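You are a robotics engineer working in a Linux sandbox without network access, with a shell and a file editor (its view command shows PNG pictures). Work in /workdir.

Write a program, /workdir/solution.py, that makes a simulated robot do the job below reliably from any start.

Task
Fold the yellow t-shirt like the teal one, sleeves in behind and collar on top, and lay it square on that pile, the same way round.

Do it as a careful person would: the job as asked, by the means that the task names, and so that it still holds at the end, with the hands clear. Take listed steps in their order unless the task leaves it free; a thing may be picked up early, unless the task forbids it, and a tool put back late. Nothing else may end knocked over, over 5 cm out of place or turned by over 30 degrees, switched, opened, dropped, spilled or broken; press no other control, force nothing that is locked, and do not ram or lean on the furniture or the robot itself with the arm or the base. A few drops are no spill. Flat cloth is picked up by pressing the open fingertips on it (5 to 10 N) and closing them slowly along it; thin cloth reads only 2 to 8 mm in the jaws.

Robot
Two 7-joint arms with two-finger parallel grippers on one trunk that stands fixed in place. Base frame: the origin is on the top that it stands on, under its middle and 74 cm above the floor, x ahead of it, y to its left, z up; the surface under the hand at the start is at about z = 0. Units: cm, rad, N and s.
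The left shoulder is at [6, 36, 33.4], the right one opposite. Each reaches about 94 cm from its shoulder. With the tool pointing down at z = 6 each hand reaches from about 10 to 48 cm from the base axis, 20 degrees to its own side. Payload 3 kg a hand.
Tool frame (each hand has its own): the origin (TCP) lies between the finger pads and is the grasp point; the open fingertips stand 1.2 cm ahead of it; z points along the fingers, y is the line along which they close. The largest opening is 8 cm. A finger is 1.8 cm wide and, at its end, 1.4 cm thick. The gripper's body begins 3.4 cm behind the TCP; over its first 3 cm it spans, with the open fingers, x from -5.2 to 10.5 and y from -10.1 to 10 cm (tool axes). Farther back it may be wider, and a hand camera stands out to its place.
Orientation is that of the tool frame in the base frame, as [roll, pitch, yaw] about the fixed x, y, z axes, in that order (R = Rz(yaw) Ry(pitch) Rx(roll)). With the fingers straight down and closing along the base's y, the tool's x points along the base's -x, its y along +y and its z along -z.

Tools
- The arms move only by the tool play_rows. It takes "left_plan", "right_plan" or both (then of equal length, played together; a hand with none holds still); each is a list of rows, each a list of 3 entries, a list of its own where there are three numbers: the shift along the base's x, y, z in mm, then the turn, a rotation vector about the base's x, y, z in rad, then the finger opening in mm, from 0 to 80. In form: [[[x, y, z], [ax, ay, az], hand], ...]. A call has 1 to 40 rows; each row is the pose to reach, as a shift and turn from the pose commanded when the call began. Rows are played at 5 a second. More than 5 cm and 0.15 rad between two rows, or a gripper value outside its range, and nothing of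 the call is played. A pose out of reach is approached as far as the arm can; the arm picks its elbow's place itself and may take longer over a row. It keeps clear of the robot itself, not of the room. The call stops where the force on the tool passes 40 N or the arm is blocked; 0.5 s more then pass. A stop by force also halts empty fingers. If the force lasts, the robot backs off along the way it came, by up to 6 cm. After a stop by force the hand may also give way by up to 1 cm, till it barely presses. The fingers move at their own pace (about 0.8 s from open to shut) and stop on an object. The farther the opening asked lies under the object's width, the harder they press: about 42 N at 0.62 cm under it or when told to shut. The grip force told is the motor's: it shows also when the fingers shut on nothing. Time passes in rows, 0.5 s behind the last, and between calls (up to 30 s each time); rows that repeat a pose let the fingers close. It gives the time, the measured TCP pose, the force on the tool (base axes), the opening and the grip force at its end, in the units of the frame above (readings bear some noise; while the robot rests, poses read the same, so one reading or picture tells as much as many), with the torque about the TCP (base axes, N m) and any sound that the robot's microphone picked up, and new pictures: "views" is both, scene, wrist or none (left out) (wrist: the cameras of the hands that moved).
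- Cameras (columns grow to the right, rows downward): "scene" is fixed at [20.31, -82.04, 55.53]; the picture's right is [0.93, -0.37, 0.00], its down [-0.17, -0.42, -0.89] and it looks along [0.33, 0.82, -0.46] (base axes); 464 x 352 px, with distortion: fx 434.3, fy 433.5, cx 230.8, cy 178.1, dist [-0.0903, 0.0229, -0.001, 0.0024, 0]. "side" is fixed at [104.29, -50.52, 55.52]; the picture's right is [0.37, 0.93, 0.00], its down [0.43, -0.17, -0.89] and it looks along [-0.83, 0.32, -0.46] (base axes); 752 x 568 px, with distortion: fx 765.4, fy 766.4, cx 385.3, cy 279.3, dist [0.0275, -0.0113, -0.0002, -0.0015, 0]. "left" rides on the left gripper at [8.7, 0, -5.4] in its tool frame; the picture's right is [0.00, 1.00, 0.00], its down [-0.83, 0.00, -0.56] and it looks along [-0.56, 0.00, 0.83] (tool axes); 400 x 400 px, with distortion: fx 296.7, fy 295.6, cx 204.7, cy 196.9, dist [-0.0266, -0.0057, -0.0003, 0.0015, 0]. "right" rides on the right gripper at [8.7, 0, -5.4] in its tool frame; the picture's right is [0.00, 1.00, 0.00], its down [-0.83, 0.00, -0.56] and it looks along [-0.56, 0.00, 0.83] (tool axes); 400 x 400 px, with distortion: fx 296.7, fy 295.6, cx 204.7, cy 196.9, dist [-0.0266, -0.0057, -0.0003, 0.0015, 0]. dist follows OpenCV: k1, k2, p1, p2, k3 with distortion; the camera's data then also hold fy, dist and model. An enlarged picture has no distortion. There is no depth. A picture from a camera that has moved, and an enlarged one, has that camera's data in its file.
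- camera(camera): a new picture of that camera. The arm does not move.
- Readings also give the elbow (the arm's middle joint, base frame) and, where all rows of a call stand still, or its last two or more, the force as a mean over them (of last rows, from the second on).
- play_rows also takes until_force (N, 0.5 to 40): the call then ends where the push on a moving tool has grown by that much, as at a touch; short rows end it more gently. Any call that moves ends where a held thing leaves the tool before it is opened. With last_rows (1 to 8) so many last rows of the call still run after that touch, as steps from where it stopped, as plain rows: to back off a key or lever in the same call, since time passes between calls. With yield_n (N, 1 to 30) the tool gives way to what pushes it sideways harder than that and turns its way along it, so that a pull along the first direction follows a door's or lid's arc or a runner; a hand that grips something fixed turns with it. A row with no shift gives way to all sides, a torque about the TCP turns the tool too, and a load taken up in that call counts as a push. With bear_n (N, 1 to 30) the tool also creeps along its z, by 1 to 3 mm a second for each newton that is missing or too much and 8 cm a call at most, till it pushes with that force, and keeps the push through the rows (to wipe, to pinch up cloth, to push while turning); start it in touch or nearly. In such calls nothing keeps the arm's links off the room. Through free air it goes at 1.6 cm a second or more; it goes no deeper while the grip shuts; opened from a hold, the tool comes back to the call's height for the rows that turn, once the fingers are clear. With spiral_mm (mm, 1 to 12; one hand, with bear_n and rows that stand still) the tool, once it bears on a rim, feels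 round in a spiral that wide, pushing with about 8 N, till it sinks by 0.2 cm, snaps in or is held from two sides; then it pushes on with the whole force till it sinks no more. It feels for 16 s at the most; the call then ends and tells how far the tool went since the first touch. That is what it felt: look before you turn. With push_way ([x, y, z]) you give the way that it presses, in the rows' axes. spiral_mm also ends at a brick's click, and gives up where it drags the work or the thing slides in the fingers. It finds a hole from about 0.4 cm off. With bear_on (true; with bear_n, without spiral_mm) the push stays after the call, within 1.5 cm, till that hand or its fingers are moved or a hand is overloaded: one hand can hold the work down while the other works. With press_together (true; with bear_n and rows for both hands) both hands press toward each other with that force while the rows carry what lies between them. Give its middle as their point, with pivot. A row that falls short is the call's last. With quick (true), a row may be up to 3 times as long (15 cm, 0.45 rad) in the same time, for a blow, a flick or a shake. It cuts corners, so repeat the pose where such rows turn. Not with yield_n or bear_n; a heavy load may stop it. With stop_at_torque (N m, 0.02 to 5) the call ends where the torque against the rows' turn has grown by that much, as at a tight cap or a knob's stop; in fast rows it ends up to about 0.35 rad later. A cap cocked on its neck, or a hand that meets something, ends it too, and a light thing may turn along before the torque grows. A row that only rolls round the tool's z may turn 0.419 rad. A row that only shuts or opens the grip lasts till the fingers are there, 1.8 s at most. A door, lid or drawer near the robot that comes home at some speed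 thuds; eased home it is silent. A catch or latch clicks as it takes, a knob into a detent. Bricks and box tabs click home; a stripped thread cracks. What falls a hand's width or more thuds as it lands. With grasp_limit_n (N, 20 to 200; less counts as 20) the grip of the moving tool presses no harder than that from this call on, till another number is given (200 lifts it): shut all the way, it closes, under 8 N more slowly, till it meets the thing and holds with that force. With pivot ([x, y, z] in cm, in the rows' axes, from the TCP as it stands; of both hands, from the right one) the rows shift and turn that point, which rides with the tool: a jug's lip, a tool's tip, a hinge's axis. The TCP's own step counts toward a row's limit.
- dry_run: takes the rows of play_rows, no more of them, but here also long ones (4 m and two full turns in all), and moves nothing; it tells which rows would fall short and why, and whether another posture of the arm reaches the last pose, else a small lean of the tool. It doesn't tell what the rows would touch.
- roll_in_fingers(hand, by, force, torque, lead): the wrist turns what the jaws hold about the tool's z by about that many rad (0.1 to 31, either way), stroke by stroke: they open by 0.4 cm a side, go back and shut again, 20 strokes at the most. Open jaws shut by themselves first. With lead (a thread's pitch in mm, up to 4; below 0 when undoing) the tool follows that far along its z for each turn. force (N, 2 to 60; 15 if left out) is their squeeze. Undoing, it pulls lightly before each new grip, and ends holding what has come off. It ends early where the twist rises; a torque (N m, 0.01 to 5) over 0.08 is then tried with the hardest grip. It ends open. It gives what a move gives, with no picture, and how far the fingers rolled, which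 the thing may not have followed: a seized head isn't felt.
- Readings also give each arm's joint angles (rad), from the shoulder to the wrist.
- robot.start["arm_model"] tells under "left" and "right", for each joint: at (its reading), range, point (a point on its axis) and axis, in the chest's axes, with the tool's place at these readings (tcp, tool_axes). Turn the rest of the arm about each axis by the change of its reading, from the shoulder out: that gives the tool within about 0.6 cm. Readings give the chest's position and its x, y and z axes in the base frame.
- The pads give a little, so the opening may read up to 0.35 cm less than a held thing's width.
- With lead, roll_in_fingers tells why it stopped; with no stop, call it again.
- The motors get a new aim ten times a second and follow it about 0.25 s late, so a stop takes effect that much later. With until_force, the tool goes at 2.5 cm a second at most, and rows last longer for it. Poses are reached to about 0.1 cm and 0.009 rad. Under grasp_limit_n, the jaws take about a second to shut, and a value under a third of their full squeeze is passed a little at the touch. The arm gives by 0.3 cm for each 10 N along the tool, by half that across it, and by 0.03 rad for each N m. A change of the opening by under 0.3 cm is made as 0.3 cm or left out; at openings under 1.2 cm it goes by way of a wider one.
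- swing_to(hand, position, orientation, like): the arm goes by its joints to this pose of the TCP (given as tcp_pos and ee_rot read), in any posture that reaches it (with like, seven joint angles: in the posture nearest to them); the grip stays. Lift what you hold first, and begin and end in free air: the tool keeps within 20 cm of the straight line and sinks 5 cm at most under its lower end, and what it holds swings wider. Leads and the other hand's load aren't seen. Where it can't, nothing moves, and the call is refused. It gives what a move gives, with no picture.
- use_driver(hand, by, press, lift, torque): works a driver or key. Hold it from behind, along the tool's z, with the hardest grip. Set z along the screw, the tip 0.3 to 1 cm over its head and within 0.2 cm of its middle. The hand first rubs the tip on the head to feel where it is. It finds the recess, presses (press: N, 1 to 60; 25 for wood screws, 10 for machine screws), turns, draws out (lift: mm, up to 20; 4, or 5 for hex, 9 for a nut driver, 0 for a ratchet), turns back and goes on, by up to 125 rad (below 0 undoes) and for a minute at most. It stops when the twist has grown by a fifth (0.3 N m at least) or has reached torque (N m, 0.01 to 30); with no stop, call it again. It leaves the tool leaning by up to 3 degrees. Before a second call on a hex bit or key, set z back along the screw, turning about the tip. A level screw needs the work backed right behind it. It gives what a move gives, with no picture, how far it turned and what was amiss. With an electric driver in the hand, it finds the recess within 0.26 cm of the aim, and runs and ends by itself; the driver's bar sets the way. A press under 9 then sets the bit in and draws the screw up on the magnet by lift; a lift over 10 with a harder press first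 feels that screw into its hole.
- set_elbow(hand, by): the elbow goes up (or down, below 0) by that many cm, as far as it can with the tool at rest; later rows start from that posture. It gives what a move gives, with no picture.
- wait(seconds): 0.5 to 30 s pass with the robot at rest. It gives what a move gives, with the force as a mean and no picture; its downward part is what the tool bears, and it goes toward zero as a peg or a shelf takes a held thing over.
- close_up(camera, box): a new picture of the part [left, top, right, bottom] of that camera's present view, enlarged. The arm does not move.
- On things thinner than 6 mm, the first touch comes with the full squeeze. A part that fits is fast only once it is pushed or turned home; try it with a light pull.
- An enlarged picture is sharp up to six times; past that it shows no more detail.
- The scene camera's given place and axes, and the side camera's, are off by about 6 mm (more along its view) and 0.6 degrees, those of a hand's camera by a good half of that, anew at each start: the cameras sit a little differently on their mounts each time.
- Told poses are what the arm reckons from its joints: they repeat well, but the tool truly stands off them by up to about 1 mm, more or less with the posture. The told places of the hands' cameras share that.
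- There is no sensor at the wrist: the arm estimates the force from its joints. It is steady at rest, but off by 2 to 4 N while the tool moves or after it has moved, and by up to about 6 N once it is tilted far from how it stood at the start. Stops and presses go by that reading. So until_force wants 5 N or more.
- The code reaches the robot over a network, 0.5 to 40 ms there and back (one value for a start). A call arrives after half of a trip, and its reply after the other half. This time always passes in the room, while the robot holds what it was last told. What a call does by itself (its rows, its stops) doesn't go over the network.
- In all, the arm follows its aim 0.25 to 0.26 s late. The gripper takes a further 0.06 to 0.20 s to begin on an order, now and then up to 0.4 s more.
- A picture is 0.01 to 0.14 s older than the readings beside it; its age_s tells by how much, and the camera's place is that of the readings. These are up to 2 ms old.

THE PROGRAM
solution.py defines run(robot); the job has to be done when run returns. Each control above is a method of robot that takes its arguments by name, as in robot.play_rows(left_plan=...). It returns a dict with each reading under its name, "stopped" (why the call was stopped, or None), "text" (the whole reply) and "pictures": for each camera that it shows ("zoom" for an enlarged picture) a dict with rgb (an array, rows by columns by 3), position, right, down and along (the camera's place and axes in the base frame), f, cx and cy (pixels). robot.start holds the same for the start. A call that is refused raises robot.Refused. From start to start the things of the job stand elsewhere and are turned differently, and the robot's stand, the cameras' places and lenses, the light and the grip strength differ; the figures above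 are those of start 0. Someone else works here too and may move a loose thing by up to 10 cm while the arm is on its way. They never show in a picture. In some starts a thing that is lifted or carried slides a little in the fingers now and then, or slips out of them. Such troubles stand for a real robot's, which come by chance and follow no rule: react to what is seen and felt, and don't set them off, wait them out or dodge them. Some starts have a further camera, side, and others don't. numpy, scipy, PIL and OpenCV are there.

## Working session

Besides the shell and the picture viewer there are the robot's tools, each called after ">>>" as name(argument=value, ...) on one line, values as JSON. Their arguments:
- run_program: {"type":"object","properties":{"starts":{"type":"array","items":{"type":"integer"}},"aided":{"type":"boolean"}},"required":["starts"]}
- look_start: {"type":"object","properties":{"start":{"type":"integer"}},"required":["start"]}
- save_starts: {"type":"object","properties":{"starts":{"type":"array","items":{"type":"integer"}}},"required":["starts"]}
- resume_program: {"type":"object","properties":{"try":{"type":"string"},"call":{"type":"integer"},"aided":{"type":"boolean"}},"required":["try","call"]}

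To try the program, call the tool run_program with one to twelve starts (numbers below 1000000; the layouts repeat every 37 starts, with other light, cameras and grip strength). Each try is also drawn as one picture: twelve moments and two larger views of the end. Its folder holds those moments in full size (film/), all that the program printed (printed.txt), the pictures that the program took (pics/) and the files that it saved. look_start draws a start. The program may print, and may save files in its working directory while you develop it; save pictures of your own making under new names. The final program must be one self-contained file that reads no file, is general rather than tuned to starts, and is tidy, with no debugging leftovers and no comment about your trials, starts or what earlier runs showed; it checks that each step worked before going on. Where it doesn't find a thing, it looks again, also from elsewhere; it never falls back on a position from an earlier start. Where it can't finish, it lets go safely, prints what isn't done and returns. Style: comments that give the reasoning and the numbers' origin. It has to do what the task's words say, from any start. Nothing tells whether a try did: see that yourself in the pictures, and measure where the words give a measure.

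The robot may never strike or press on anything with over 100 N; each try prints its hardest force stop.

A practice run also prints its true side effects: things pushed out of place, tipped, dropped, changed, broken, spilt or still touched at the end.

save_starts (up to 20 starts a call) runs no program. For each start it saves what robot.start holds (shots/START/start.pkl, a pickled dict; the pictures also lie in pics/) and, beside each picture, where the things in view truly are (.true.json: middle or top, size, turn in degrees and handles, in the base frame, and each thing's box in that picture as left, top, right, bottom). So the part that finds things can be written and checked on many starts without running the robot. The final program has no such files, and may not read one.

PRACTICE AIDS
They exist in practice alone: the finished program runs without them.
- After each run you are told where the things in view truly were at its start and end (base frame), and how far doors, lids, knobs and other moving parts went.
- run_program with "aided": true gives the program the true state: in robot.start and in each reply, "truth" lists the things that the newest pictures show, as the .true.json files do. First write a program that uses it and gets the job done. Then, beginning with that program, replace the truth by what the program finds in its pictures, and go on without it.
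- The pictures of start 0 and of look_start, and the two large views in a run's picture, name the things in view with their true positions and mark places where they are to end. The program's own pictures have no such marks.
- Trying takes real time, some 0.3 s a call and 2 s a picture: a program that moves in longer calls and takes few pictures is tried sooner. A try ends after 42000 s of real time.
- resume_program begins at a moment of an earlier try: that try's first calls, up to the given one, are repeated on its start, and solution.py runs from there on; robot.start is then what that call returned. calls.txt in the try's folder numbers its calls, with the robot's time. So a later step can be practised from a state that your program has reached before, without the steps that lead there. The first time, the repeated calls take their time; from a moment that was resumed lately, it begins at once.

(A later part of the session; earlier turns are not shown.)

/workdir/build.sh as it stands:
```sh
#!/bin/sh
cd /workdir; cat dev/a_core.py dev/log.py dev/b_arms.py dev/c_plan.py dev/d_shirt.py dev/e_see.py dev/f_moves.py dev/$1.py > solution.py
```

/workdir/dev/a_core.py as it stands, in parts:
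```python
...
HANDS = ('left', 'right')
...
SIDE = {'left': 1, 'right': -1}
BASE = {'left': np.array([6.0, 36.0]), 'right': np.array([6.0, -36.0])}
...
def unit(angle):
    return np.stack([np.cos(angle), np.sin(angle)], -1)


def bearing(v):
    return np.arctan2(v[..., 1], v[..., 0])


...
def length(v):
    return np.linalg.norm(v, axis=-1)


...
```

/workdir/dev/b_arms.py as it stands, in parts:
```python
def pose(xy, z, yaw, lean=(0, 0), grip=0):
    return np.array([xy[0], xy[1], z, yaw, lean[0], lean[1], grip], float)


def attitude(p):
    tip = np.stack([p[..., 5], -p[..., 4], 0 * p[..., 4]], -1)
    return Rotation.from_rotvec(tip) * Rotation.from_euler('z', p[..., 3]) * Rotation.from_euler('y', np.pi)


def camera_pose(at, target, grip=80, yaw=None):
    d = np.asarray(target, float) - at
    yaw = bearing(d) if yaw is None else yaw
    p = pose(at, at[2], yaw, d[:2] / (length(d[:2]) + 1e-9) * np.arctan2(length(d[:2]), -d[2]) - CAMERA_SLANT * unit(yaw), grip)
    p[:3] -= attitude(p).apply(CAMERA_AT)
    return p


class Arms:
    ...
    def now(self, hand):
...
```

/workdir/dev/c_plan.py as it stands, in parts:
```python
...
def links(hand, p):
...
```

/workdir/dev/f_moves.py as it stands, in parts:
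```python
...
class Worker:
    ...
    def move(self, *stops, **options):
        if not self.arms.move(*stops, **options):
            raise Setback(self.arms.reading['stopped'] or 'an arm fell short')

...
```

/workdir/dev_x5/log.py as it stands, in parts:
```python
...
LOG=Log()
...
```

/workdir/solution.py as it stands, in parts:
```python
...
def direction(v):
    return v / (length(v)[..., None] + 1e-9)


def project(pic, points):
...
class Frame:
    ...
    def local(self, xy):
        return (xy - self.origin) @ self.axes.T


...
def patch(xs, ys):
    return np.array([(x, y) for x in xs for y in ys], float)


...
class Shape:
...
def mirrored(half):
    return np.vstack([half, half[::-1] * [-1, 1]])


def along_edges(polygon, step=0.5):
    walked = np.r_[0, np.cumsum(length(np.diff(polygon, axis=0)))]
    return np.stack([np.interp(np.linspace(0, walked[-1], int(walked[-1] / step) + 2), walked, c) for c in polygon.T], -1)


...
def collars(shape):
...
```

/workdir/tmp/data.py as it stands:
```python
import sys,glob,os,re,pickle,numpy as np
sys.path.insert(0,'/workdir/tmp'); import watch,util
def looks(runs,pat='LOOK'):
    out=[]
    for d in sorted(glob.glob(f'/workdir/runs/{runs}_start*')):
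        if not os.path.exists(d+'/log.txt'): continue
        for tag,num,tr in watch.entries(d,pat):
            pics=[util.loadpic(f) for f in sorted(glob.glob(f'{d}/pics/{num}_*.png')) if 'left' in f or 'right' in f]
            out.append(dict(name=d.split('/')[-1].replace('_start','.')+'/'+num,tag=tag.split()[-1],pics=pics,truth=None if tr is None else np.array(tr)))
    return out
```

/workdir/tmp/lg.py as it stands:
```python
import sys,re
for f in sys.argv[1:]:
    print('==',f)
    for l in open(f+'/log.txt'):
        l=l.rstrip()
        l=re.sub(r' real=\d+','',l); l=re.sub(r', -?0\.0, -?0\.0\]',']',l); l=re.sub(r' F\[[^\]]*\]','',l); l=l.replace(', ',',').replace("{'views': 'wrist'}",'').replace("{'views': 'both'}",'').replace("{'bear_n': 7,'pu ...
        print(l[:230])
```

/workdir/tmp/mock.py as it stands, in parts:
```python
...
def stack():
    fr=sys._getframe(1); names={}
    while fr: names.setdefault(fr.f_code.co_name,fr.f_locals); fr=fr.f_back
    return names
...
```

View /workdir/tmp/a.png

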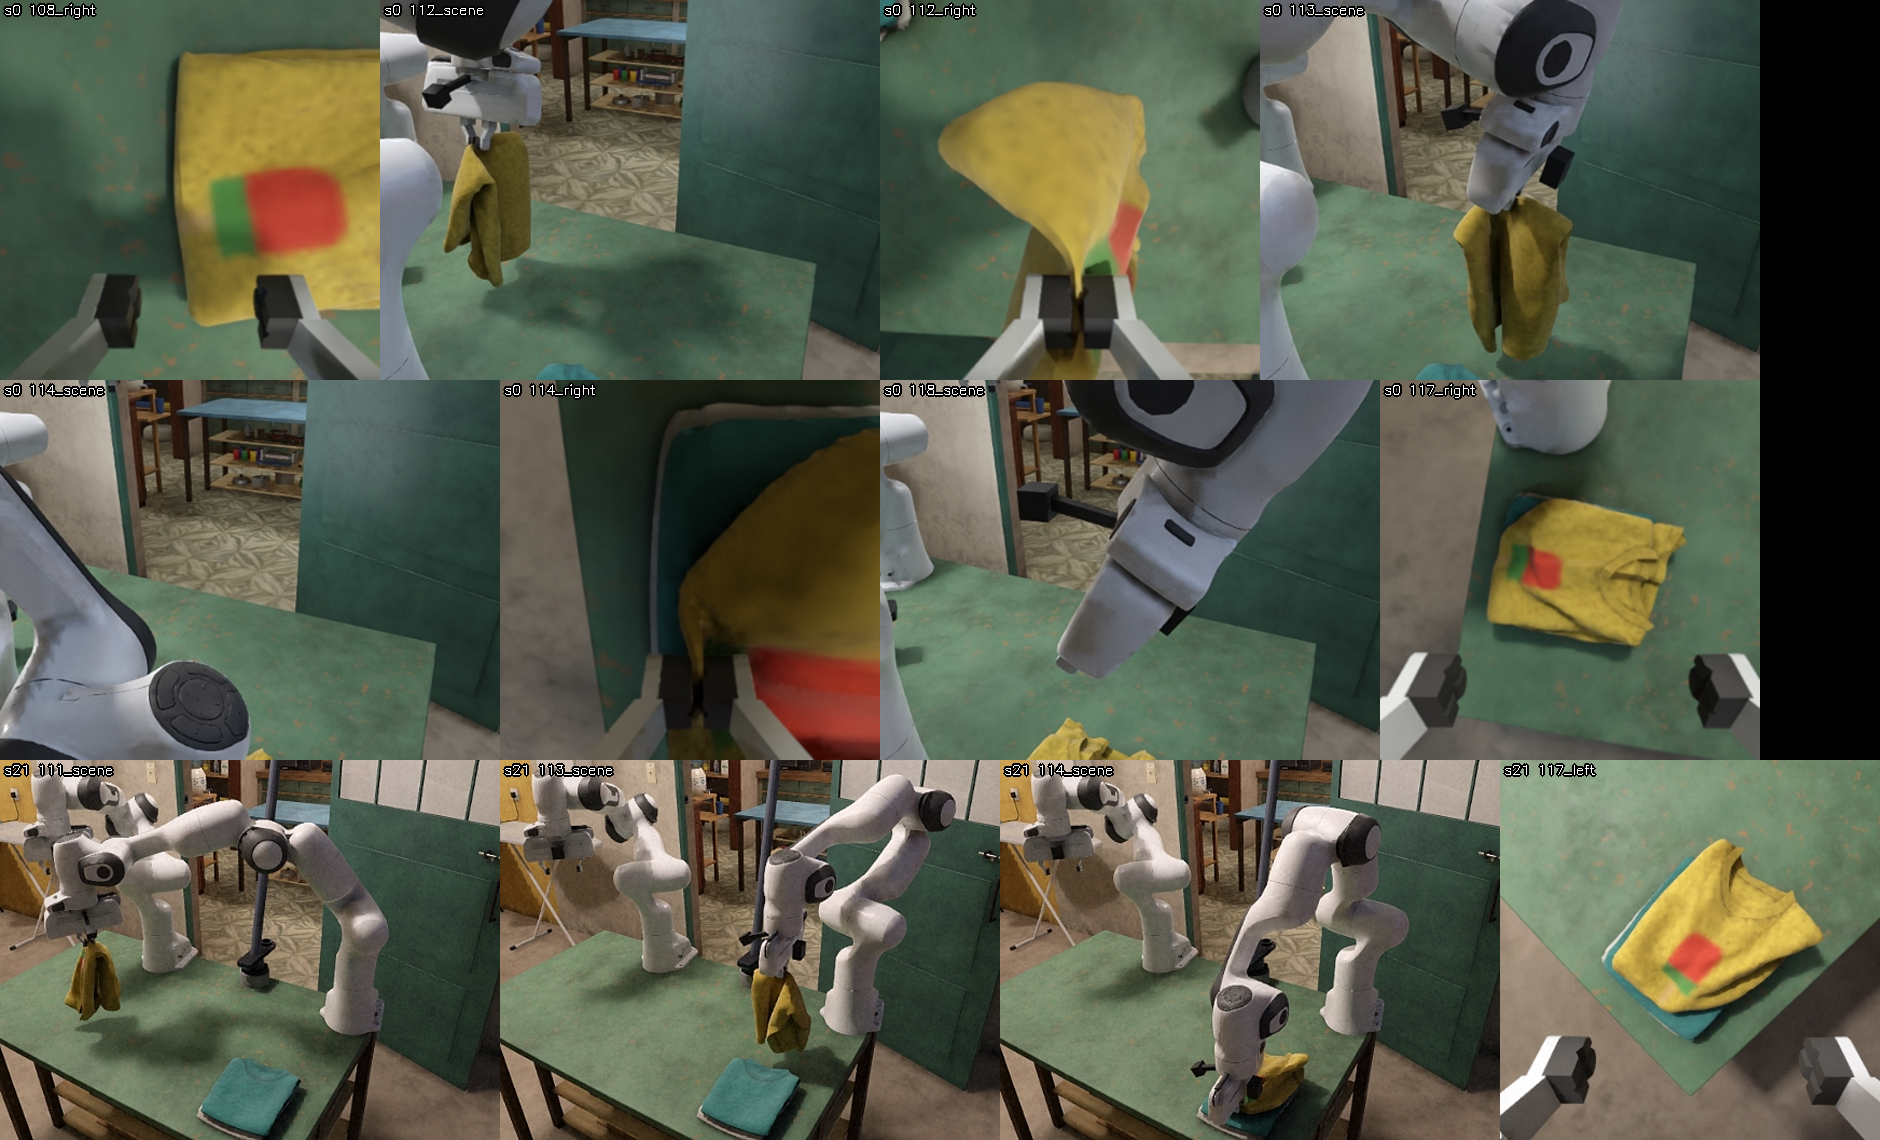

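```bash
cd /workdir && grep -E '^m[0-9]' runs/012_start12/log.txt | awk '{print $1,$2,$3,$4}' | tr '\n' ';'; echo; for s in 2 13 5; do python tmp/lg.py runs/012_start$s | grep -vE 'still|TRUTH|PICS' | cut -c1-200 | awk '/dry stop/{n++; if(n%6!=1) next} /cost.*NO/{next} {print}' | head -48; done
```

```text
m1 t=3.1 real=10 rows=11;m2 t=12.6 real=47 rows=18;m3 t=14.2 real=78 rows=5;m4 t=15.9 real=163 rows=4;m5 t=22.1 real=398 rows=28;m6 t=26.1 real=556 rows=16;m7 t=29.3 real=672 rows=9;m8 t=30.8 real=714 rows=5;m9 t=37.0 real=864 rows=4;m10 t=41.3 real=970 rows=15;m11 t=44.8 real=1047 rows=11;m12 t=48.6 real=1147 rows=16;m13 t=50.7 real=1185 rows=4;m14 t=54.4 real=1196 rows=12;m15 t=64.4 real=1229 rows=18;m16 t=66.0 real=1245 rows=5;m17 t=72.1 real=1419 rows=4;m18 t=76.8 real=1536 rows=17;m19 t=80.8 real=1663 rows=17;m20 t=83.5 real=1700 rows=4;m21 t=86.7 real=1709 rows=12;m22 t=90.3 real=1720 rows=12;m23 t=91.9 real=1739 rows=5;m24 t=93.8 real=1804 rows=4;m25 t=98.0 real=1938 rows=17;m26 t=100.1 real=1975 rows=4;
== runs/012_start2
variant True 0 18 (50,1.5,12)
m1 t=3.1 rows=11 l:[38.1,24.0,63.1,-0.0,-0.5,0.0] w8.01 e3 r:[38.0,-24.1,63.1,-0.0,-0.5,0.0] w8.01 e1
room [58. 30. 20. 39.] [43.7 11.1] 134
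corners [((1.06),[19.6,42.0]),((1.09),[34.3,37.3]),((1.17),[22.2,18.2]),((1.21),[15.7,25.3])]
CONE cost 0.21 ok
m2 t=12.8 rows=21 l:[33.6,36.9,12.0,-2.5,-0.2,-0.2] w2.79 e2 r:[32.0,-48.0,42.0,0.8] w8.01 e22
m3 t=14.3 rows=5 l:[33.5,37.0,1.8,-2.5,-0.2,-0.2] w2.79 e4
m4 t=17.2 rows=4 l:[33.4,36.9,1.5,-2.4,-0.2,-0.2] w0.33 e4 BEAR
m5 t=22.7 rows=25 l:[28.0,48.7,21.9,-1.7,-0.0,-0.2] w0.33 e6 r:[32.0,-48.0,42.0,0.8] w8.01 e22
m6 t=27.1 rows=18 r:[26.8,19.0,30.7,0.3,-0.6,-0.1] w8.01 e1
   dry stop 10 of 12 {'l': [27.4,19.6,6.0,-2.1,0.3,0.5],'r': [5.1,-19.1,6.0,1.0,-0.3,-0.5]} right hand fall short: (row 31: arm meet robot's body; short by 0.5 cm and 0.0 rad; another posture of arm r
WIDE cost 6.21 ok
m7 t=30.8 rows=12 l:[28.6,48.2,21.8,-0.7,-0.4,0.4] w0.33 e9 r:[21.7,10.6,12.0,1.4,0.0,0.2] w2.99 e0
m8 t=32.3 rows=5 r:[21.6,10.6,1.7,1.4,0.0,0.2] w2.99 e1
m9 t=34.6 rows=4 r:[21.7,10.6,1.4,1.4,0.0,0.2] w0.33 e1 BEAR
lay wide chord 43.4 [11.  6.] 150 1
m10 t=39.5 rows=18 l:[51.5,7.9,35.0,-1.1] w0.33 e2 r:[29.8,-29.7,34.7,1.1] w0.33 e15
m11 t=42.3 rows=8 l:[53.0,10.2,35.0,-1.1] w0.33 e1 r:[28.4,-32.2,35.0,1.0] w0.33 e16 {'until_force': 6}
stretched to 48.9
m12 t=46.7 rows=16 l:[28.4,23.0,8.5,-1.1,-0.2,0.4] w0.33 ERR8.3 e3 r:[6.3,-17.9,10.2,1.0,-0.3,-0.5] w0.33 ERR10.8 e37
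     | right hand out of reach,approached as far as the arm can: row 12 (row 12: the arm would meet the robot's body; short by 2.3 cm and 0.0 rad)
SETBACK an arm fell short
m13 t=48.2 rows=3 l:[28.5,23.1,13.5,-1.1,-0.2,0.4] w3.52 e11 r:[6.3,-17.9,14.1,1.0,-0.3,-0.5] w3.52 e36
m14 t=51.5 rows=10 l:[26.9,17.9,49.5,-1.7,0.0,0.1] w8.01 e15 r:[26.7,-20.4,49.4,1.7,0.0,-0.2] w8.01 e19
area 978 red 0
corners [((0.54),[35.1,-23.3]),((1.08),[3.3,-19.1]),((1.8),[29.6,25.5])]
   dry stop 8 of 9 {'l': [32.0,48.0,42.0,-0.8],'r': [1.6,17.2,39.4,0.2,0.1,0.0]} right hand fall short: 30,31,32,33 (row 29: arm meet other arm; short by 2.2 cm and 0.017 rad; another posture of arm r
CONE cost 0.42 ok
m15 t=55.9 rows=12 l:[32.0,48.0,42.0,-0.8] w8.01 e3 r:[5.1,-17.7,12.0,1.1,-0.2,-0.5] w2.79 e31
m16 t=58.5 rows=5 r:[5.2,-17.5,1.9,1.1,-0.2,-0.5] w2.77 e14
m17 t=60.2 rows=4 r:[5.1,-17.7,1.9,1.1,-0.2,-0.5] w0.35 e14 BEAR
m18 t=67.4 rows=28 l:[32.0,48.0,42.0,-0.8] w8.01 e3 r:[10.0,-14.7,21.9,1.7,0.0,-0.3] w0.33 e19
m19 t=70.4 rows=12 l:[23.2,11.1,30.7,-0.9,-0.4,0.5] w8.01 e14
   dry stop 3 of 12 {'l': [15.6,23.4,1.5,-1.2,-0.2,0.5],'r': [10.1,-14.0,21.9,1.4,-0.1,-0.5]} left hand fall short: (row 7: arm meet robot's body; short by 4.7 cm and 0.0 rad; another posture of arm r
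   dry stop 6 of 15 {'l': [15.6,23.4,5.0,-1.2,-0.2,0.5],'r': [10.1,-14.0,21.9,1.4,-0.1,-0.5]} left hand fall short: 14 (row 13: arm meet robot's body; short by 1.2 cm and 0.0 rad; another posture of a
   dry stop 3 of 12 {'l': [15.6,23.4,1.5,-1.2,-0.2,0.5],'r': [10.1,-14.0,21.9,1.4,-0.1,-0.5]} left hand fall short: (row 7: arm meet robot's body; short by 4.7 cm and 0.0 rad; another posture of arm r
   dry stop 6 of 15 {'l': [15.6,23.4,1.5,-1.2,-0.2,0.5],'r': [10.1,-14.0,21.9,1.4,-0.1,-0.5]} left hand fall short: (row 13: arm meet robot's body; short by 4.7 cm and 0.0 rad; another posture of arm 
   dry stop 3 of 12 {'l': [15.6,23.4,5.0,-1.2,-0.2,0.5],'r': [10.1,-14.0,21.9,1.4,-0.1,-0.5]} left hand fall short: 8 (row 7: arm meet robot's body; short by 1.2 cm and 0.0 rad; another posture of arm
   dry stop 6 of 15 {'l': [15.6,23.4,5.0,-1.2,-0.2,0.5],'r': [10.1,-14.0,21.9,1.4,-0.1,-0.5]} left hand fall short: 14 (row 13: arm meet robot's body; short by 1.2 cm and 0.0 rad; another posture of a
   dry stop 3 of 12 {'l': [15.9,23.6,1.5,-0.7,-0.4,0.4],'r': [10.1,-14.0,21.9,1.4,-0.1,-0.5]} left hand fall short: 11 (row 7: arm meet robot's body; short by 4.7 cm and 0.0 rad; another posture of ar
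   dry stop 6 of 15 {'l': [15.9,23.6,5.0,-0.7,-0.4,0.4],'r': [10.1,-14.0,21.9,1.4,-0.1,-0.5]} left hand fall short: 14,17 (row 13: arm meet robot's body; short by 1.2 cm and 0.0 rad; another posture o
   dry stop 3 of 12 {'l': [15.6,23.4,1.5,-1.2,-0.2,0.5],'r': [10.6,-14.4,21.9,0.4,-0.5,-0.2]} left hand fall short: 30,31 (row 10: arm meet robot's body; short by 4.7 cm and 0.0 rad; no clear posture 
SETBACK no arm path for the next step
CONE cost 0.33 ok
m20 t=75.4 rows=11 l:[32.2,48.0,42.0,-0.8] w8.01 e3 r:[9.9,-14.3,21.9,1.7,0.0,-0.3] w0.33 e19
m21 t=81.3 rows=23 l:[32.0,48.0,42.0,-0.8] w8.01 e3 r:[10.3,-14.2,22.1,1.2,-0.2,-0.5] w0.33 e16
m22 t=83.6 rows=9 l:[24.8,14.4,30.6,0.0,-0.6,-0.0] w8.01 e15
== runs/012_start13
variant False -0.35 24 (50,1.5,12)
m1 t=2.9 rows=11 l:[38.0,24.0,63.2,-0.0,-0.5,0.0] w7.99 e0 r:[38.0,-24.1,63.1,-0.0,-0.5,0.0] w7.99 e1
room [62. 29. 38. 40.] [45.9 11.1] 141
corners [((1.08),[22.7,44.4]),((1.2),[38.0,42.6]),((1.23),[21.4,27.7]),((1.35),[28.7,21.4])]
CONE cost 0.1 ok
m2 t=13.2 rows=21 l:[37.3,41.1,11.9,-2.5] w2.83 e7 r:[32.0,-47.9,41.9,0.8] w7.99 e21
m3 t=15.5 rows=5 l:[37.3,41.0,1.5,-2.5] w2.83 e7
m4 t=18.1 rows=4 l:[37.2,40.9,1.5,-2.5] w0.29 e7 BEAR
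m5 t=24.6 rows=27 l:[34.1,47.2,21.9,-1.9,-0.1,-0.2] w0.29 e14 r:[32.0,-48.0,42.0,0.8] w7.99 e21
m6 t=28.9 rows=18 r:[27.4,18.8,30.6,0.2,-0.6,-0.1] w7.99 e0
WIDE cost 2.34 ok
m7 t=32.1 rows=9 l:[34.2,47.4,21.9,-1.9,-0.1,-0.2] w0.29 e13 r:[23.2,16.7,12.0,1.2] w3.05 e1
m8 t=33.6 rows=5 r:[23.1,16.8,1.6,1.2] w3.05 e1
m9 t=39.8 rows=4 r:[23.2,16.8,1.7,1.2] w0.24 e1 BEAR
lay wide chord 38.3 [13.  4.] 150 1
m10 t=45.0 rows=20 l:[62.6,-2.4,35.0,-2.1] w0.29 e1 r:[43.5,-35.5,34.8,1.0] w0.22 e12
m11 t=49.5 rows=16 l:[22.5,20.0,2.6,-2.1,0.3,0.5] w0.29 e6 r:[3.8,-12.4,2.7,1.1,-0.1,-0.3] w0.24 e0
m12 t=51.9 rows=4 l:[22.5,20.0,13.5,-2.1,0.3,0.5] w3.5 e7 r:[3.8,-12.4,13.5,1.1,-0.1,-0.3] w3.53 e8
m13 t=54.9 rows=12 l:[28.2,16.6,49.6,-1.6,0.0,0.1] w7.99 e15 r:[28.1,-21.8,49.2,1.6,0.0,-0.2] w7.99 e3
area 740 red 0
corners [((0.93),[21.3,-23.4]),((1.13),[3.7,-12.9]),((1.54),[6.0,-19.8]),((2.13),[23.6,21.7])]
   dry stop 3 of 9 {'l': [23.4,20.9,5.0,-1.3,-0.1,0.3],'r': [32.0,-48.0,42.0,0.8]} left hand fall short: 10 (row 9: joint 4 at its end (1 is at shoulder); short by 0.6 cm and 0.0 rad; another posture 
   dry stop 3 of 9 {'l': [23.4,20.9,5.0,-1.3,-0.1,0.3],'r': [32.0,-48.0,42.0,0.8]} left hand fall short: 11,30 (row 10: joint 4 at its end (1 is at shoulder); short by 0.6 cm and 0.0 rad; another post
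CONE cost 0.26 ok
m14 t=59.2 rows=9 l:[23.8,20.8,12.0,-0.8,-0.4,0.4] w2.83 e4 r:[32.0,-47.8,42.0,0.8] w7.99 e20
m15 t=61.0 rows=5 l:[23.8,20.6,1.8,-0.8,-0.4,0.4] w2.83 e6  stopped in row 5 (left hand): the force on the tool passed its limit at 40 N (the readings are from after the stop); the commanded pose is n
     | stops so far: 1,the hardest at 40 N
SETBACK stopped in row 5 (left hand): the force on the tool passed its limit at 40 N (the readings are from after the stop); the commanded pose is now the measured one
m16 t=64.7 rows=12 l:[24.9,16.9,49.5,-1.7,0.0,0.1] w7.99 e16 r:[24.8,-21.6,49.3,1.7,0.0,-0.2] w7.99 e1
     | stops so far: 1,the hardest at 40 N
area 750 red 0
corners [((0.93),[21.1,-23.5]),((1.18),[3.6,-13.0]),((1.54),[5.8,-19.9]),((2.01),[23.5,22.6])]
CONE cost 0.23 ok
m17 t=68.5 rows=9 l:[23.5,20.9,11.9,-1.3,-0.1,0.5] w2.78 e5 r:[32.1,-47.9,42.0,0.8] w7.99 e20
     | stops so far: 1,the hardest at 40 N
m18 t=70.1 rows=5 l:[23.5,20.8,1.7,-1.3,-0.1,0.5] w2.78 e5
     | stops so far: 1,the hardest at 40 N
m19 t=72.7 rows=4 l:[23.5,21.0,1.7,-1.3,-0.1,0.5] w0.31 e5 BEAR
     | stops so far: 1,the hardest at 40 N
m20 t=79.0 rows=25 l:[34.1,47.4,21.8,-1.9,-0.1,-0.2] w0.29 e41 r:[31.9,-48.1,42.0,0.8] w7.99 e20
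     | stops so far: 1,the hardest at 40 N
m21 t=83.9 rows=18 r:[27.5,18.8,30.6,0.2,-0.6,-0.1] w7.99 e0
     | stops so far: 1,the hardest at 40 N
WIDE cost 2.32 ok
m22 t=86.9 rows=9 l:[34.0,47.7,21.7,-1.5,0.0,-0.3] w0.29 e40 r:[20.6,17.3,12.0,1.2] w3.0 e2
     | stops so far: 1,the hardest at 40 N
m23 t=88.4 rows=5 r:[20.8,17.3,1.6,1.1] w3.0 e2
== runs/012_start5
variant True 0 24 (60,2.2,6)
m1 t=2.8 rows=11 l:[38.0,24.0,63.1,-0.0,-0.5,0.0] w8.01 e4 r:[38.0,-24.0,63.1,0.0,-0.5,0.0] w8.01 e1
room [83. 35. 20. 34.] [57.2 30.1] 141
corners [((0.88),[25.5,57.8]),((1.19),[41.2,55.0]),((1.31),[23.6,40.6]),((1.32),[30.5,34.4])]
CONE cost 0.03 ok
m2 t=12.6 rows=21 l:[39.8,54.3,12.1,-2.4] w2.76 e0 r:[32.0,-48.0,42.0,0.8] w8.01 e21
m3 t=14.2 rows=5 l:[39.8,54.2,1.7,-2.4] w2.76 e2
m4 t=16.2 rows=4 l:[39.7,54.3,1.5,-2.4] w0.27 e2 BEAR
m5 t=23.1 rows=31 l:[39.4,28.2,21.8,-2.1] w0.27 e10 r:[32.0,-48.0,42.0,0.8] w8.01 e22
m6 t=27.2 rows=14 r:[28.3,1.8,30.6,0.1,-0.6,-0.1] w8.01 e1
WIDE cost 0.94 ok
m7 t=30.4 rows=9 l:[39.4,28.3,21.7,-2.1] w0.27 e10 r:[20.2,-1.8,12.0,1.0] w3.0 e1
m8 t=32.7 rows=5 r:[20.2,-1.7,1.6,1.0] w3.0 e1
m9 t=38.9 rows=4 r:[20.3,-1.8,1.4,1.0] w0.33 e1 BEAR
lay wide chord 41.0 [25. 28.] 130 1
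m10 t=43.2 rows=15 l:[69.9,6.4,35.1,-2.4] w0.27 e7 r:[38.4,-20.1,34.8,0.7] w0.33 e3
m11 t=46.5 rows=10 l:[72.8,8.8,35.0,-2.4] w0.27 e6 r:[35.4,-22.6,35.0,0.7] w0.33 e4 {'until_force': 6}
stretched to 48.8
m12 t=50.3 rows=16 l:[42.7,43.6,2.6,-2.4] w0.27 e6 r:[6.7,13.4,2.6,0.7,-0.2,-0.2] w0.33 e5
m13 t=52.1 rows=4 l:[42.7,43.6,13.5,-2.4] w3.45 e4 r:[6.7,13.4,13.5,0.7,-0.2,-0.2] w3.51 e3
m14 t=55.2 rows=12 l:[33.2,29.5,48.7,-1.5,-0.0,0.2] w8.01 e31 r:[33.1,-9.0,50.1,1.5,-0.0,-0.1] w7.95 e0
area 986 red 0
top 0.21 [50.4 18.5] -11 [(True,np.True_),(False,False)]
corners [((0.52),[34.6,-4.4]),((1.37),[6.1,12.4]),((1.56),[42.7,44.9])]
  side 1 rough 1.2 folded False [[9.4,-4.2],[13.6,-41.0]] seen [ 13.6 -41. ]
SIDE cost 6.21 ok
m15 t=66.3 rows=13 l:[8.3,12.7,12.0,-0.1,-0.5,0.0] w2.97 e36 r:[44.5,10.0,12.0,3.1] w3.03 e31
m16 t=68.6 rows=5 l:[8.2,12.6,1.7,-0.1,-0.5,0.0] w2.97 e39 r:[44.5,9.9,1.6,3.1] w3.03 e35
m17 t=74.8 rows=4 l:[8.4,12.6,1.7,-0.1,-0.5,0.0] w0.42 e39 r:[44.5,10.1,1.5,3.1] w0.45 e35 BEAR
berth [34.  4.] 220 -1 was up False ends up,flap on top (True,True)
m18 t=78.6 rows=29 l:[10.1,20.1,27.0,-0.4,-0.5,0.2] w0.42 ERR29.3 e17 r:[39.9,5.4,27.3,2.7] w0.42 ERR37.6 e35
     | left hand out of reach,approached as far as the arm can: row 9 (row 9: the arm would meet the robot's body; short by 0.9 cm and 0.035 rad)
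SETBACK an arm fell short
m19 t=80.0 rows=2 l:[10.2,20.2,31.0,-0.4,-0.5,0.2] w3.51 e17
   dry stop 8 of 9 {'l': [32.0,48.0,42.0,-0.8],'r': [22.6,-6.9,24.9,1.4,-0.0,-0.3]} right hand fall short: 31 (row 30: arm meet robot's body; short by 3.4 cm and 0.017 rad; another posture of arm reac
CONE cost 0.07 ok
m20 t=83.1 rows=11 l:[32.0,48.1,42.0,-0.8] w7.98 e14 r:[39.9,5.4,27.4,2.7] w0.42 e35
m21 t=90.2 rows=24 l:[32.0,47.9,42.0,-0.8] w7.98 e13 r:[18.2,-12.6,21.9,1.2,-0.1,-0.3] w0.42 e18
m22 t=93.3 rows=9 l:[32.1,13.9,30.6,-0.6,-0.5,0.3] w7.98 e2
WIDE cost 0.98 ok
m23 t=96.7 rows=12 l:[24.6,17.8,12.0,-1.8,0.1,0.3] w2.97 e2 r:[18.2,-12.2,22.0,1.4,-0.1,-0.3] w0.42 e18
m24 t=98.2 rows=5 l:[24.6,17.6,1.8,-1.8,0.1,0.3] w2.94 e5
m25 t=104.4 rows=4 l:[24.5,17.7,1.8,-1.8,0.1,0.3] w0.0 e5 BEAR
SETBACK a pinch caught nothing
m26 t=108.1 rows=4 l:[24.6,17.6,13.4,-1.8,0.1,0.3] w3.51 e2
CONE cost 0.07 ok
m27 t=111.4 rows=12 l:[32.0,48.0,41.9,-0.8] w7.98 e26 r:[18.2,-11.9,21.9,1.4,-0.1,-0.3] w0.42 e18
```

```bash
cd /workdir && cat > dev/x7a.py <<'E'


def nominal(hand, p):
    out = bearing(p[:2] - BASE[hand])
    return [float(v) for v in (-SIDE[hand] * out, 0, 0, 2.1, 0, 1.05, SIDE[hand] * (p[3] - out))]


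def run(robot):
    a = Arms(robot)
    LOG('wall', time.time())
    def swing_to(h, p):
        t = a.reading['time_s']
        try:
            a.reading = robot.swing_to(hand=h, position=p[:3].tolist(), orientation=attitude(p).as_euler('xyz').tolist(), like=nominal(h, p))
            LOG('swing', h, p.round(1).tolist(), 'dt', round(a.reading['time_s'] - t, 1), 'err', length(a.now(h)[:3] - p[:3]).round(2), a.reading[h + '_joint angles'],
                'e', length(links(h, a.now(h))[0][5] - a.reading[h + '_elbow']).round(), a.reading['stopped'], [l for l in a.reading['text'].split('\n') if not l.startswith(('time_s', 'left_', 'right_', 'chest'))])
        except robot.Refused as e:
            LOG('refused', h, p.round(1).tolist(), e)
    def rows(h, p):
        a.move({h: p}); LOG('     q', a.reading[h + '_joint angles'])
    g = 80
    for h in HANDS:
        swing_to(h, camera_pose(np.array([33, 24 * SIDE[h], 72]), [40, 24 * SIDE[h], 0]))
    for h in HANDS:
        s = SIDE[h]
        swing_to(h, camera_pose(np.array([32, 27 * s, 56]), [35, 0, 0]))
    swing_to('left', pose((18, 20), 14, -1.2, -0.5 * unit(-0.9), g))
    swing_to('right', pose((18, -20), 14, 1.6, -0.5 * unit(0.9), g))
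    swing_to('right', pose((20, -54), 16, -0.8, -0.3 * unit(-0.9), g))
    swing_to('left', pose((45, -10), 14, -2.5, (0, 0), g))
    swing_to('right', pose((35, -22), 14, 0.7, (0, 0), g))
    swing_to('right', pose((45, -22), 14, 3.0, (0, 0), g))
    swing_to('left', pose((40, 30), 30, -3.0, (0, 0), g))
    rows('left', pose((40, 30), 30, -1.0, (0, 0), g))
    rows('left', pose((40, 30), 30, 1.0, (0, 0), g))
    swing_to('left', pose((40, 30), 30, 1.0, (0, 0), g))
    rows('left', pose((30, 10), 30, -1.0, (0, 0), g))
    rows('left', pose((60, 10), 20, -1.0, (0, 0), g))
    swing_to('left', pose((60, 10), 20, -1.0, (0, 0), g))
    LOG('wall', time.time())
E
./build.sh x7a
```

```text
(no output)
```

>>> resume_program(try="012_start0", call=1)

```text
start 0: the program ran to its end; ended at 38 s after 17 calls; force stops 0; side effects: none; picture: runs/013_start0/film.png
truly, at the start (base frame, cm): yellow t-shirt middle [46.7, -24.5, 2.8], its own corners (two of the hem, then the upper outer ends) [[40.4, -26.3, 0.2], [47.5, -32.2, 0.2], [51.5, -32.9, 0.1], [38.7, -19.8, 0.1]], the middle of its top edge [56.3, -21.0, 0.2], 21% lying open; folded teal t-shirt middle [27.4, -47.6, 3.1], turned -47.0 degrees; folded white t-shirt middle [27.2, -47.6, 1.0], turned -50.0 degrees
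truly, at the end (base frame, cm): yellow t-shirt middle [46.7, -24.5, 2.8], its own corners (two of the hem, then the upper outer ends) [[40.4, -26.3, 0.2], [47.5, -32.2, 0.2], [51.5, -32.9, 0.1], [38.7, -19.8, 0.1]], the middle of its top edge [56.3, -21.0, 0.2], 21% lying open; folded teal t-shirt middle [27.4, -47.6, 3.1], turned -47.0 degrees; folded white t-shirt middle [27.2, -47.6, 1.0], turned -50.0 degrees
```

>>> resume_program(try="012_start4", call=1)

```text
start 4: the program ran to its end; ended at 38 s after 17 calls; force stops 0; side effects: none; picture: runs/014_start4/film.png
truly, at the start (base frame, cm): yellow t-shirt middle [37.7, -17.4, 2.8], its own corners (two of the hem, then the upper outer ends) [[32.4, -21.1, 0.2], [40.9, -24.4, 0.2], [44.9, -23.8, 0.1], [28.6, -15.6, 0.1]], the middle of its top edge [45.6, -11.0, 0.2], 21% lying open; folded teal t-shirt middle [26.1, -46.5, 3.1], turned -44.0 degrees; folded white t-shirt middle [25.8, -46.4, 1.0], turned -47.0 degrees
truly, at the end (base frame, cm): yellow t-shirt middle [37.7, -17.4, 2.8], its own corners (two of the hem, then the upper outer ends) [[32.4, -21.1, 0.2], [40.9, -24.4, 0.2], [44.9, -23.8, 0.1], [28.6, -15.6, 0.1]], the middle of its top edge [45.6, -11.0, 0.2], 21% lying open; folded teal t-shirt middle [26.1, -46.5, 3.1], turned -44.0 degrees; folded white t-shirt middle [25.8, -46.4, 1.0], turned -47.0 degrees
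```

```bash
cd /workdir; ls runs | tail -3; for d in $(ls -d runs/01[34]*); do cat $d/log.txt | cut -c1-330; done
```

```text
012_start9
013_start0
014_start4
wall 1798476926.9069927
swing left [38.1, 24.0, 63.1, 0.0, -0.5, 0.0, 80.0] dt 0.9 err 0.02 [0.548, -0.216, -0.236, 1.482, 0.14, 2.337, 0.403] e 1.0 None []
swing right [38.1, -24.0, 63.1, 0.0, -0.5, 0.0, 80.0] dt 1.8 err 0.03 [0.559, -0.218, -0.248, 1.484, 0.145, 2.335, 0.401] e 1.0 None []
swing left [32.9, 19.2, 49.4, -1.5, -0.0, 0.1, 80.0] dt 2.4 err 0.04 [0.641, -0.688, -0.009, 2.272, -0.108, 1.653, -0.829] e 0.0 None []
swing right [32.9, -19.2, 49.4, 1.5, -0.0, -0.1, 80.0] dt 2.4 err 0.06 [0.642, -0.686, -0.007, 2.272, -0.11, 1.655, -0.827] e 0.0 None []
swing left [18.0, 20.0, 14.0, -1.2, -0.3, 0.4, 80.0] dt 2.0 err 0.05 [0.239, -0.496, 0.817, 2.986, 0.403, 1.079, -0.599] e 11.0 None []
swing right [18.0, -20.0, 14.0, 1.6, -0.3, -0.4, 80.0] dt 2.1 err 0.01 [0.227, -0.497, 0.829, 2.985, 0.408, 1.08, -1.002] e 11.0 None []
swing right [20.0, -54.0, 16.0, -0.8, -0.2, 0.2, 80.0] dt 3.6 err 0.04 [-1.56, -0.675, 0.827, 3.016, 0.555, 1.03, -0.517] e 15.0 None []
swing left [45.0, -10.0, 14.0, -2.5, 0.0, 0.0, 80.0] dt 2.3 err 0.05 [0.829, 0.426, 0.038, 2.018, -0.023, 0.7, -1.621] e 0.0 None []
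refused right [35.0, -22.0, 14.0, 0.7, 0.0, 0.0, 80.0] it found no way there; nothing moved
refused right [45.0, -22.0, 14.0, 3.0, 0.0, 0.0, 80.0] it found no way there; nothing moved
swing left [40.0, 30.0, 30.0, -3.0, 0.0, 0.0, 80.0] dt 2.4 err 0.02 [0.34, -0.616, -0.162, 2.737, -0.11, 1.014, -2.737] e 3.0 None []
m1 t=26.2 real=78 rows=16 l:[40.0, 30.1, 30.0, -1.0, 0.0, -0.0] F[0.0, -0.2, 0.2] w8.01 e4  
     q [-0.056, -0.621, 0.223, 2.737, 0.157, 1.018, -0.955]
m2 t=29.9 real=88 rows=16 l:[40.0, 30.0, 30.0, 1.0, 0.0, -0.0] F[0.2, 0.4, 1.0] w8.01 e14  
     q [-0.466, -0.733, 0.616, 2.716, 0.452, 1.1, 0.801]
swing left [40.0, 30.0, 30.0, 1.0, 0.0, 0.0, 80.0] dt 1.3 err 0.03 [-0.134, -0.634, 0.302, 2.733, 0.211, 1.028, 0.998] e 6.0 None []
m3 t=34.9 real=101 rows=16 l:[30.0, 10.0, 30.0, -1.0, 0.0, 0.0] F[0.2, 2.4, 1.0] w8.01 e5  
     q [0.56, -0.595, 0.262, 2.712, 0.162, 1.011, -0.304]
m4 t=37.0 real=107 rows=7 l:[60.0, 10.0, 20.0, -1.0, -0.0, -0.0] F[-0.8, 0.6, 0.6] w8.01 e1  
     q [0.34, 0.314, 0.113, 2.011, -0.042, 0.824, -0.522]
swing left [60.0, 10.0, 20.0, -1.0, 0.0, 0.0, 80.0] dt 0.9 err 0.05 [0.468, 0.309, -0.019, 2.016, 0.005, 0.819, -0.555] e 0.0 None []
wall 1798477028.3763885
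wall 1798477098.3275347
swing left [38.1, 24.0, 63.1, 0.0, -0.5, 0.0, 80.0] dt 0.9 err 0.01 [0.504, -0.213, -0.204, 1.48, 0.147, 2.34, 0.393] e 1.0 None []
swing right [38.1, -24.0, 63.1, 0.0, -0.5, 0.0, 80.0] dt 2.0 err 0.03 [0.548, -0.216, -0.239, 1.482, 0.141, 2.339, 0.401] e 1.0 None []
swing left [32.9, 19.2, 49.4, -1.5, -0.0, 0.1, 80.0] dt 2.3 err 0.02 [0.639, -0.684, -0.005, 2.271, -0.11, 1.655, -0.829] e 0.0 None []
swing right [32.9, -19.2, 49.4, 1.5, -0.0, -0.1, 80.0] dt 2.4 err 0.08 [0.637, -0.689, -0.003, 2.276, -0.108, 1.653, -0.829] e 0.0 None []
swing left [18.0, 20.0, 14.0, -1.2, -0.3, 0.4, 80.0] dt 2.1 err 0.04 [0.241, -0.499, 0.813, 2.988, 0.407, 1.077, -0.599] e 11.0 None []
swing right [18.0, -20.0, 14.0, 1.6, -0.3, -0.4, 80.0] dt 2.1 err 0.04 [0.229, -0.501, 0.831, 2.986, 0.414, 1.08, -1.004] e 11.0 None []
swing right [20.0, -54.0, 16.0, -0.8, -0.2, 0.2, 80.0] dt 3.6 err 0.02 [-1.56, -0.677, 0.827, 3.018, 0.557, 1.03, -0.517] e 15.0 None []
swing left [45.0, -10.0, 14.0, -2.5, 0.0, 0.0, 80.0] dt 2.2 err 0.03 [0.834, 0.426, 0.035, 2.016, -0.023, 0.705, -1.621] e 0.0 None []
refused right [35.0, -22.0, 14.0, 0.7, 0.0, 0.0, 80.0] it found no way there; nothing moved
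refused right [45.0, -22.0, 14.0, 3.0, 0.0, 0.0, 80.0] it found no way there; nothing moved
swing left [40.0, 30.0, 30.0, -3.0, 0.0, 0.0, 80.0] dt 2.5 err 0.02 [0.34, -0.614, -0.164, 2.735, -0.106, 1.016, -2.74] e 3.0 None []
m1 t=26.7 real=73 rows=16 l:[40.0, 30.0, 30.0, -1.0, -0.0, -0.0] F[-1.0, 0.8, 0.2] w8.0 e4  
     q [-0.052, -0.618, 0.22, 2.733, 0.155, 1.021, -0.951]
m2 t=30.4 real=86 rows=16 l:[40.1, 30.0, 30.1, 1.0, -0.0, -0.0] F[-1.1, 0.3, -0.6] w8.0 e14  
     q [-0.466, -0.724, 0.613, 2.709, 0.442, 1.108, 0.812]
swing left [40.0, 30.0, 30.0, 1.0, 0.0, 0.0, 80.0] dt 1.3 err 0.04 [-0.136, -0.632, 0.307, 2.73, 0.206, 1.03, 1.009] e 6.0 None []
m3 t=35.5 real=98 rows=16 l:[30.0, 10.0, 30.0, -1.0, -0.0, 0.0] F[-0.4, 0.5, -1.3] w8.0 e5  
     q [0.562, -0.59, 0.26, 2.707, 0.166, 1.019, -0.312]
m4 t=37.5 real=104 rows=7 l:[60.0, 10.0, 20.0, -1.0, -0.0, -0.0] F[-0.9, 0.6, -0.1] w8.0 e1  
     q [0.337, 0.311, 0.115, 2.018, -0.042, 0.815, -0.524]
swing left [60.0, 10.0, 20.0, -1.0, 0.0, 0.0, 80.0] dt 0.9 err 0.07 [0.456, 0.309, -0.009, 2.019, 0.01, 0.812, -0.559] e 0.0 None []
wall 1798477197.1302617
```

```bash
cd /workdir && ./build.sh x6 && cat > tmp/t31.py <<'E'
import sys,os; sys.path.insert(0,'/workdir'); sys.path.insert(0,'/workdir/tmp'); os.chdir('/workdir/tmp')
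from solution import *
import data,pickle
ims=[];D=[]
for e in data.looks('012'):
    t=e['truth']
    if e['tag'] not in('open','side','strip') or t[4,2]<-1: continue
    s=Shape(e['pics'],t[:,:2].mean(0))
    for k,(m,c) in enumerate(collars(s)[:3]):
        if length(c([0,-1.4])-t[4,:2])<2.5:
            g=np.stack(np.meshgrid(np.arange(-10,10,0.1),np.arange(2,-18,-0.1)),-1)
            P=np.dstack([c(g),np.full(g.shape[:2],0.6)])
            pic=min(e['pics'],key=lambda p:length(p['position'][:2]-c.origin))
            u,v=project(pic,P); im=cv2.remap(pic['rgb'],u,v,cv2.INTER_CUBIC)
            im=np.ascontiguousarray(np.clip(im*(190/np.percentile(im[...,0],85)),0,255).astype(np.uint8))
            chir=np.sign(c.local(t[2,:2])[0]-c.local(t[3,:2])[0])
            cv2.putText(im,e['name'][4:]+' %d'%chir,(2,12),0,0.45,(255,255,255)); ims.append(im); break
ims+=[np.zeros_like(ims[0])]*(-len(ims)%9)
cv2.imwrite('a.png',np.vstack([np.hstack(ims[i:i+9]) for i in range(0,len(ims),9)])[:,:,::-1])
E
python tmp/t31.py
```

```text
(no output)
```

View /workdir/tmp/a.png

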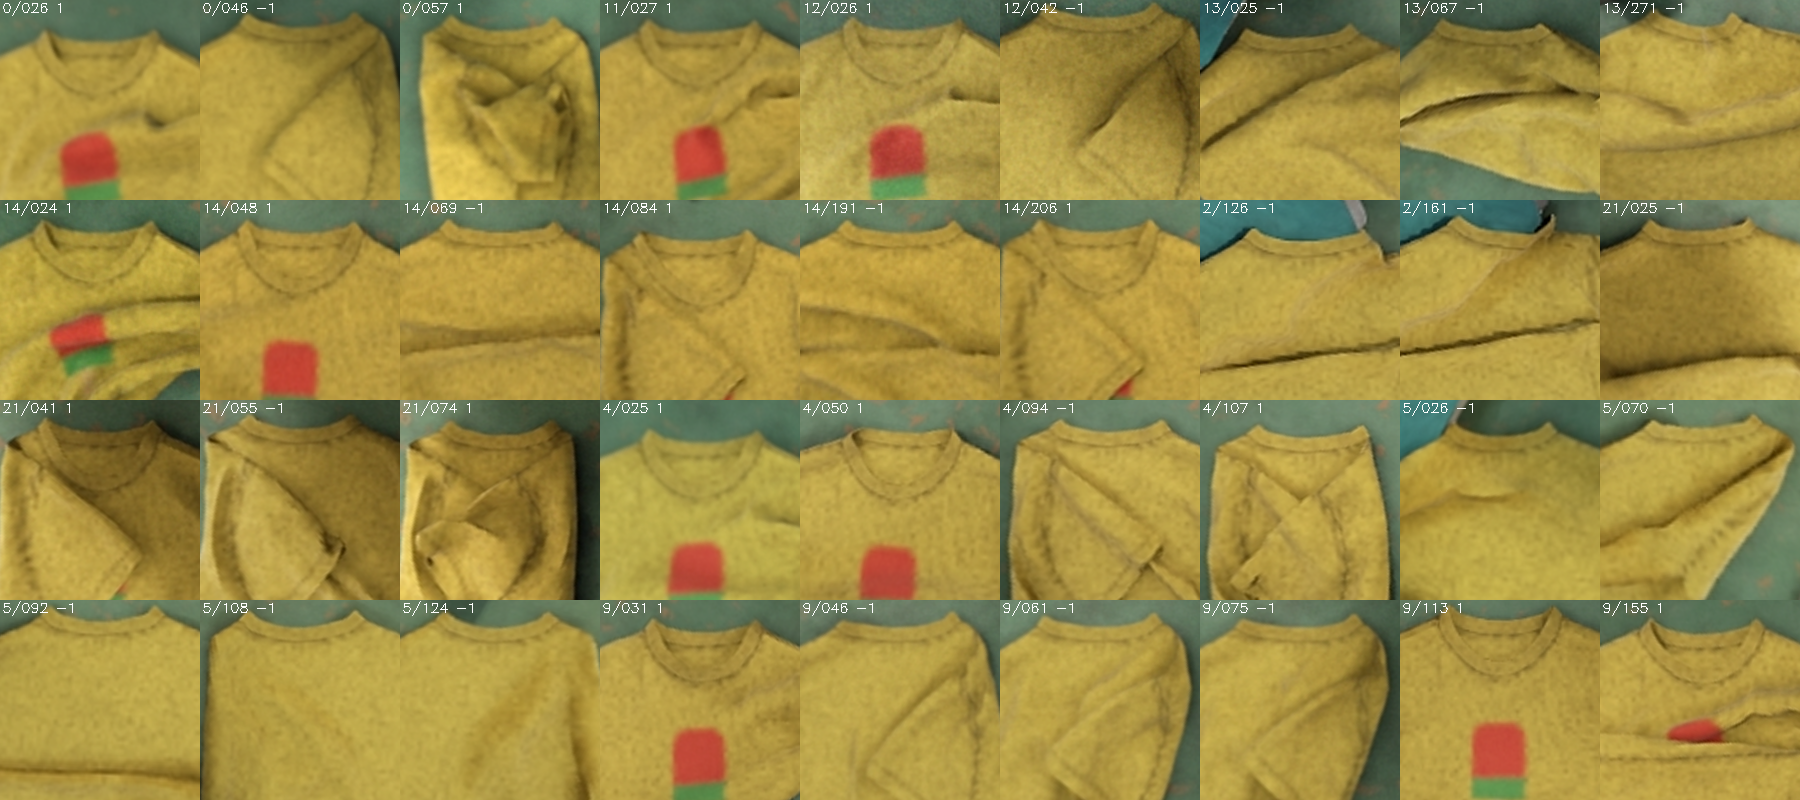

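```bash
cd /workdir && cat > tmp/t32.py <<'E'
import sys,os; sys.path.insert(0,'/workdir'); sys.path.insert(0,'/workdir/tmp'); os.chdir('/workdir/tmp')
from solution import *
import data,pickle
NECKLINE=along_edges(mirrored(np.array([(0,-7.2),(2,-6.8),(3.7,-5.7),(5,-4)])[::-1]),0.3)
def seam(pics,frame):
    normal=direction(np.gradient(NECKLINE,axis=0))@[[0,1],[-1,0]]
    shifts=patch(np.arange(-0.6,0.7,0.2),np.arange(-0.8,0.9,0.2))[:,None]
    out=[]
    for pic in pics:
        light=np.log(cv2.GaussianBlur(pic['rgb'].astype(np.float32).sum(-1),(0,0),0.6)+1)
        def read(d):
            xy=frame(NECKLINE+shifts+d*normal)
            return cv2.remap(light,*project(pic,np.dstack([xy,np.full(xy.shape[:2],0.6)])),cv2.INTER_LINEAR)
        dark=ndimage.uniform_filter1d((read(0.55)+read(-0.55))/2-read(0),5,axis=1)
        out.append(np.percentile(dark,35,axis=1).max())
    return out
for e in data.looks('012'):
    t=e['truth']
    if e['tag'] not in('open','side') or t[4,2]<-1: continue
    s=Shape(e['pics'],t[:,:2].mean(0))
    for k,(m,c) in enumerate(collars(s)[:3]):
        if length(c([0,-1.4])-t[4,:2])<2.5:
            chir=np.sign(c.local(t[2,:2])[0]-c.local(t[3,:2])[0])
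            print(e['name'][4:],int(chir),np.round(seam(e['pics'],c),3),end=' | '); break
E
python tmp/t32.py
```

```text
0/026 1 [0.077 0.082] | 0/046 -1 [0.011 0.013] | 11/027 1 [0.096 0.079] | 12/026 1 [0.062 0.088] | 12/042 -1 [0.01  0.009] | 13/025 -1 [0.001 0.009] | 13/067 -1 [0.029 0.012] | 13/271 -1 [0.006 0.007] | 14/024 1 [0.068 0.089] | 14/048 1 [0.095 0.087] | 14/069 -1 [0.007 0.009] | 14/084 1 [0.022 0.025] | 14/191 -1 [ 0.013 -0.004] | 14/206 1 [0.068 0.052] | 2/126 -1 [0.004 0.009] | 2/161 -1 [0.    0.002] | 21/025 -1 [0.007 0.009] | 21/041 1 [0.146 0.121] | 21/055 -1 [0.019 0.012] | 4/025 1 [0.093 0.077] | 4/050 1 [0.099 0.009] | 4/094 -1 [0.005 0.009] | 5/026 -1 [0.006 0.006] | 5/070 -1 [-0.     0.012] | 5/092 -1 [0.006 0.001] | 5/108 -1 [0.004 0.005] | 5/124 -1 [0.006 0.005] | 9/031 1 [0.073 0.101] | 9/046 -1 [0.003 0.009] | 9/061 -1 [0.005 0.008] | 9/075 -1 [0.002 0.011] | 9/113 1 [ 0.065 -0.003] | 9/155 1 [-0.   0.1] | 
```

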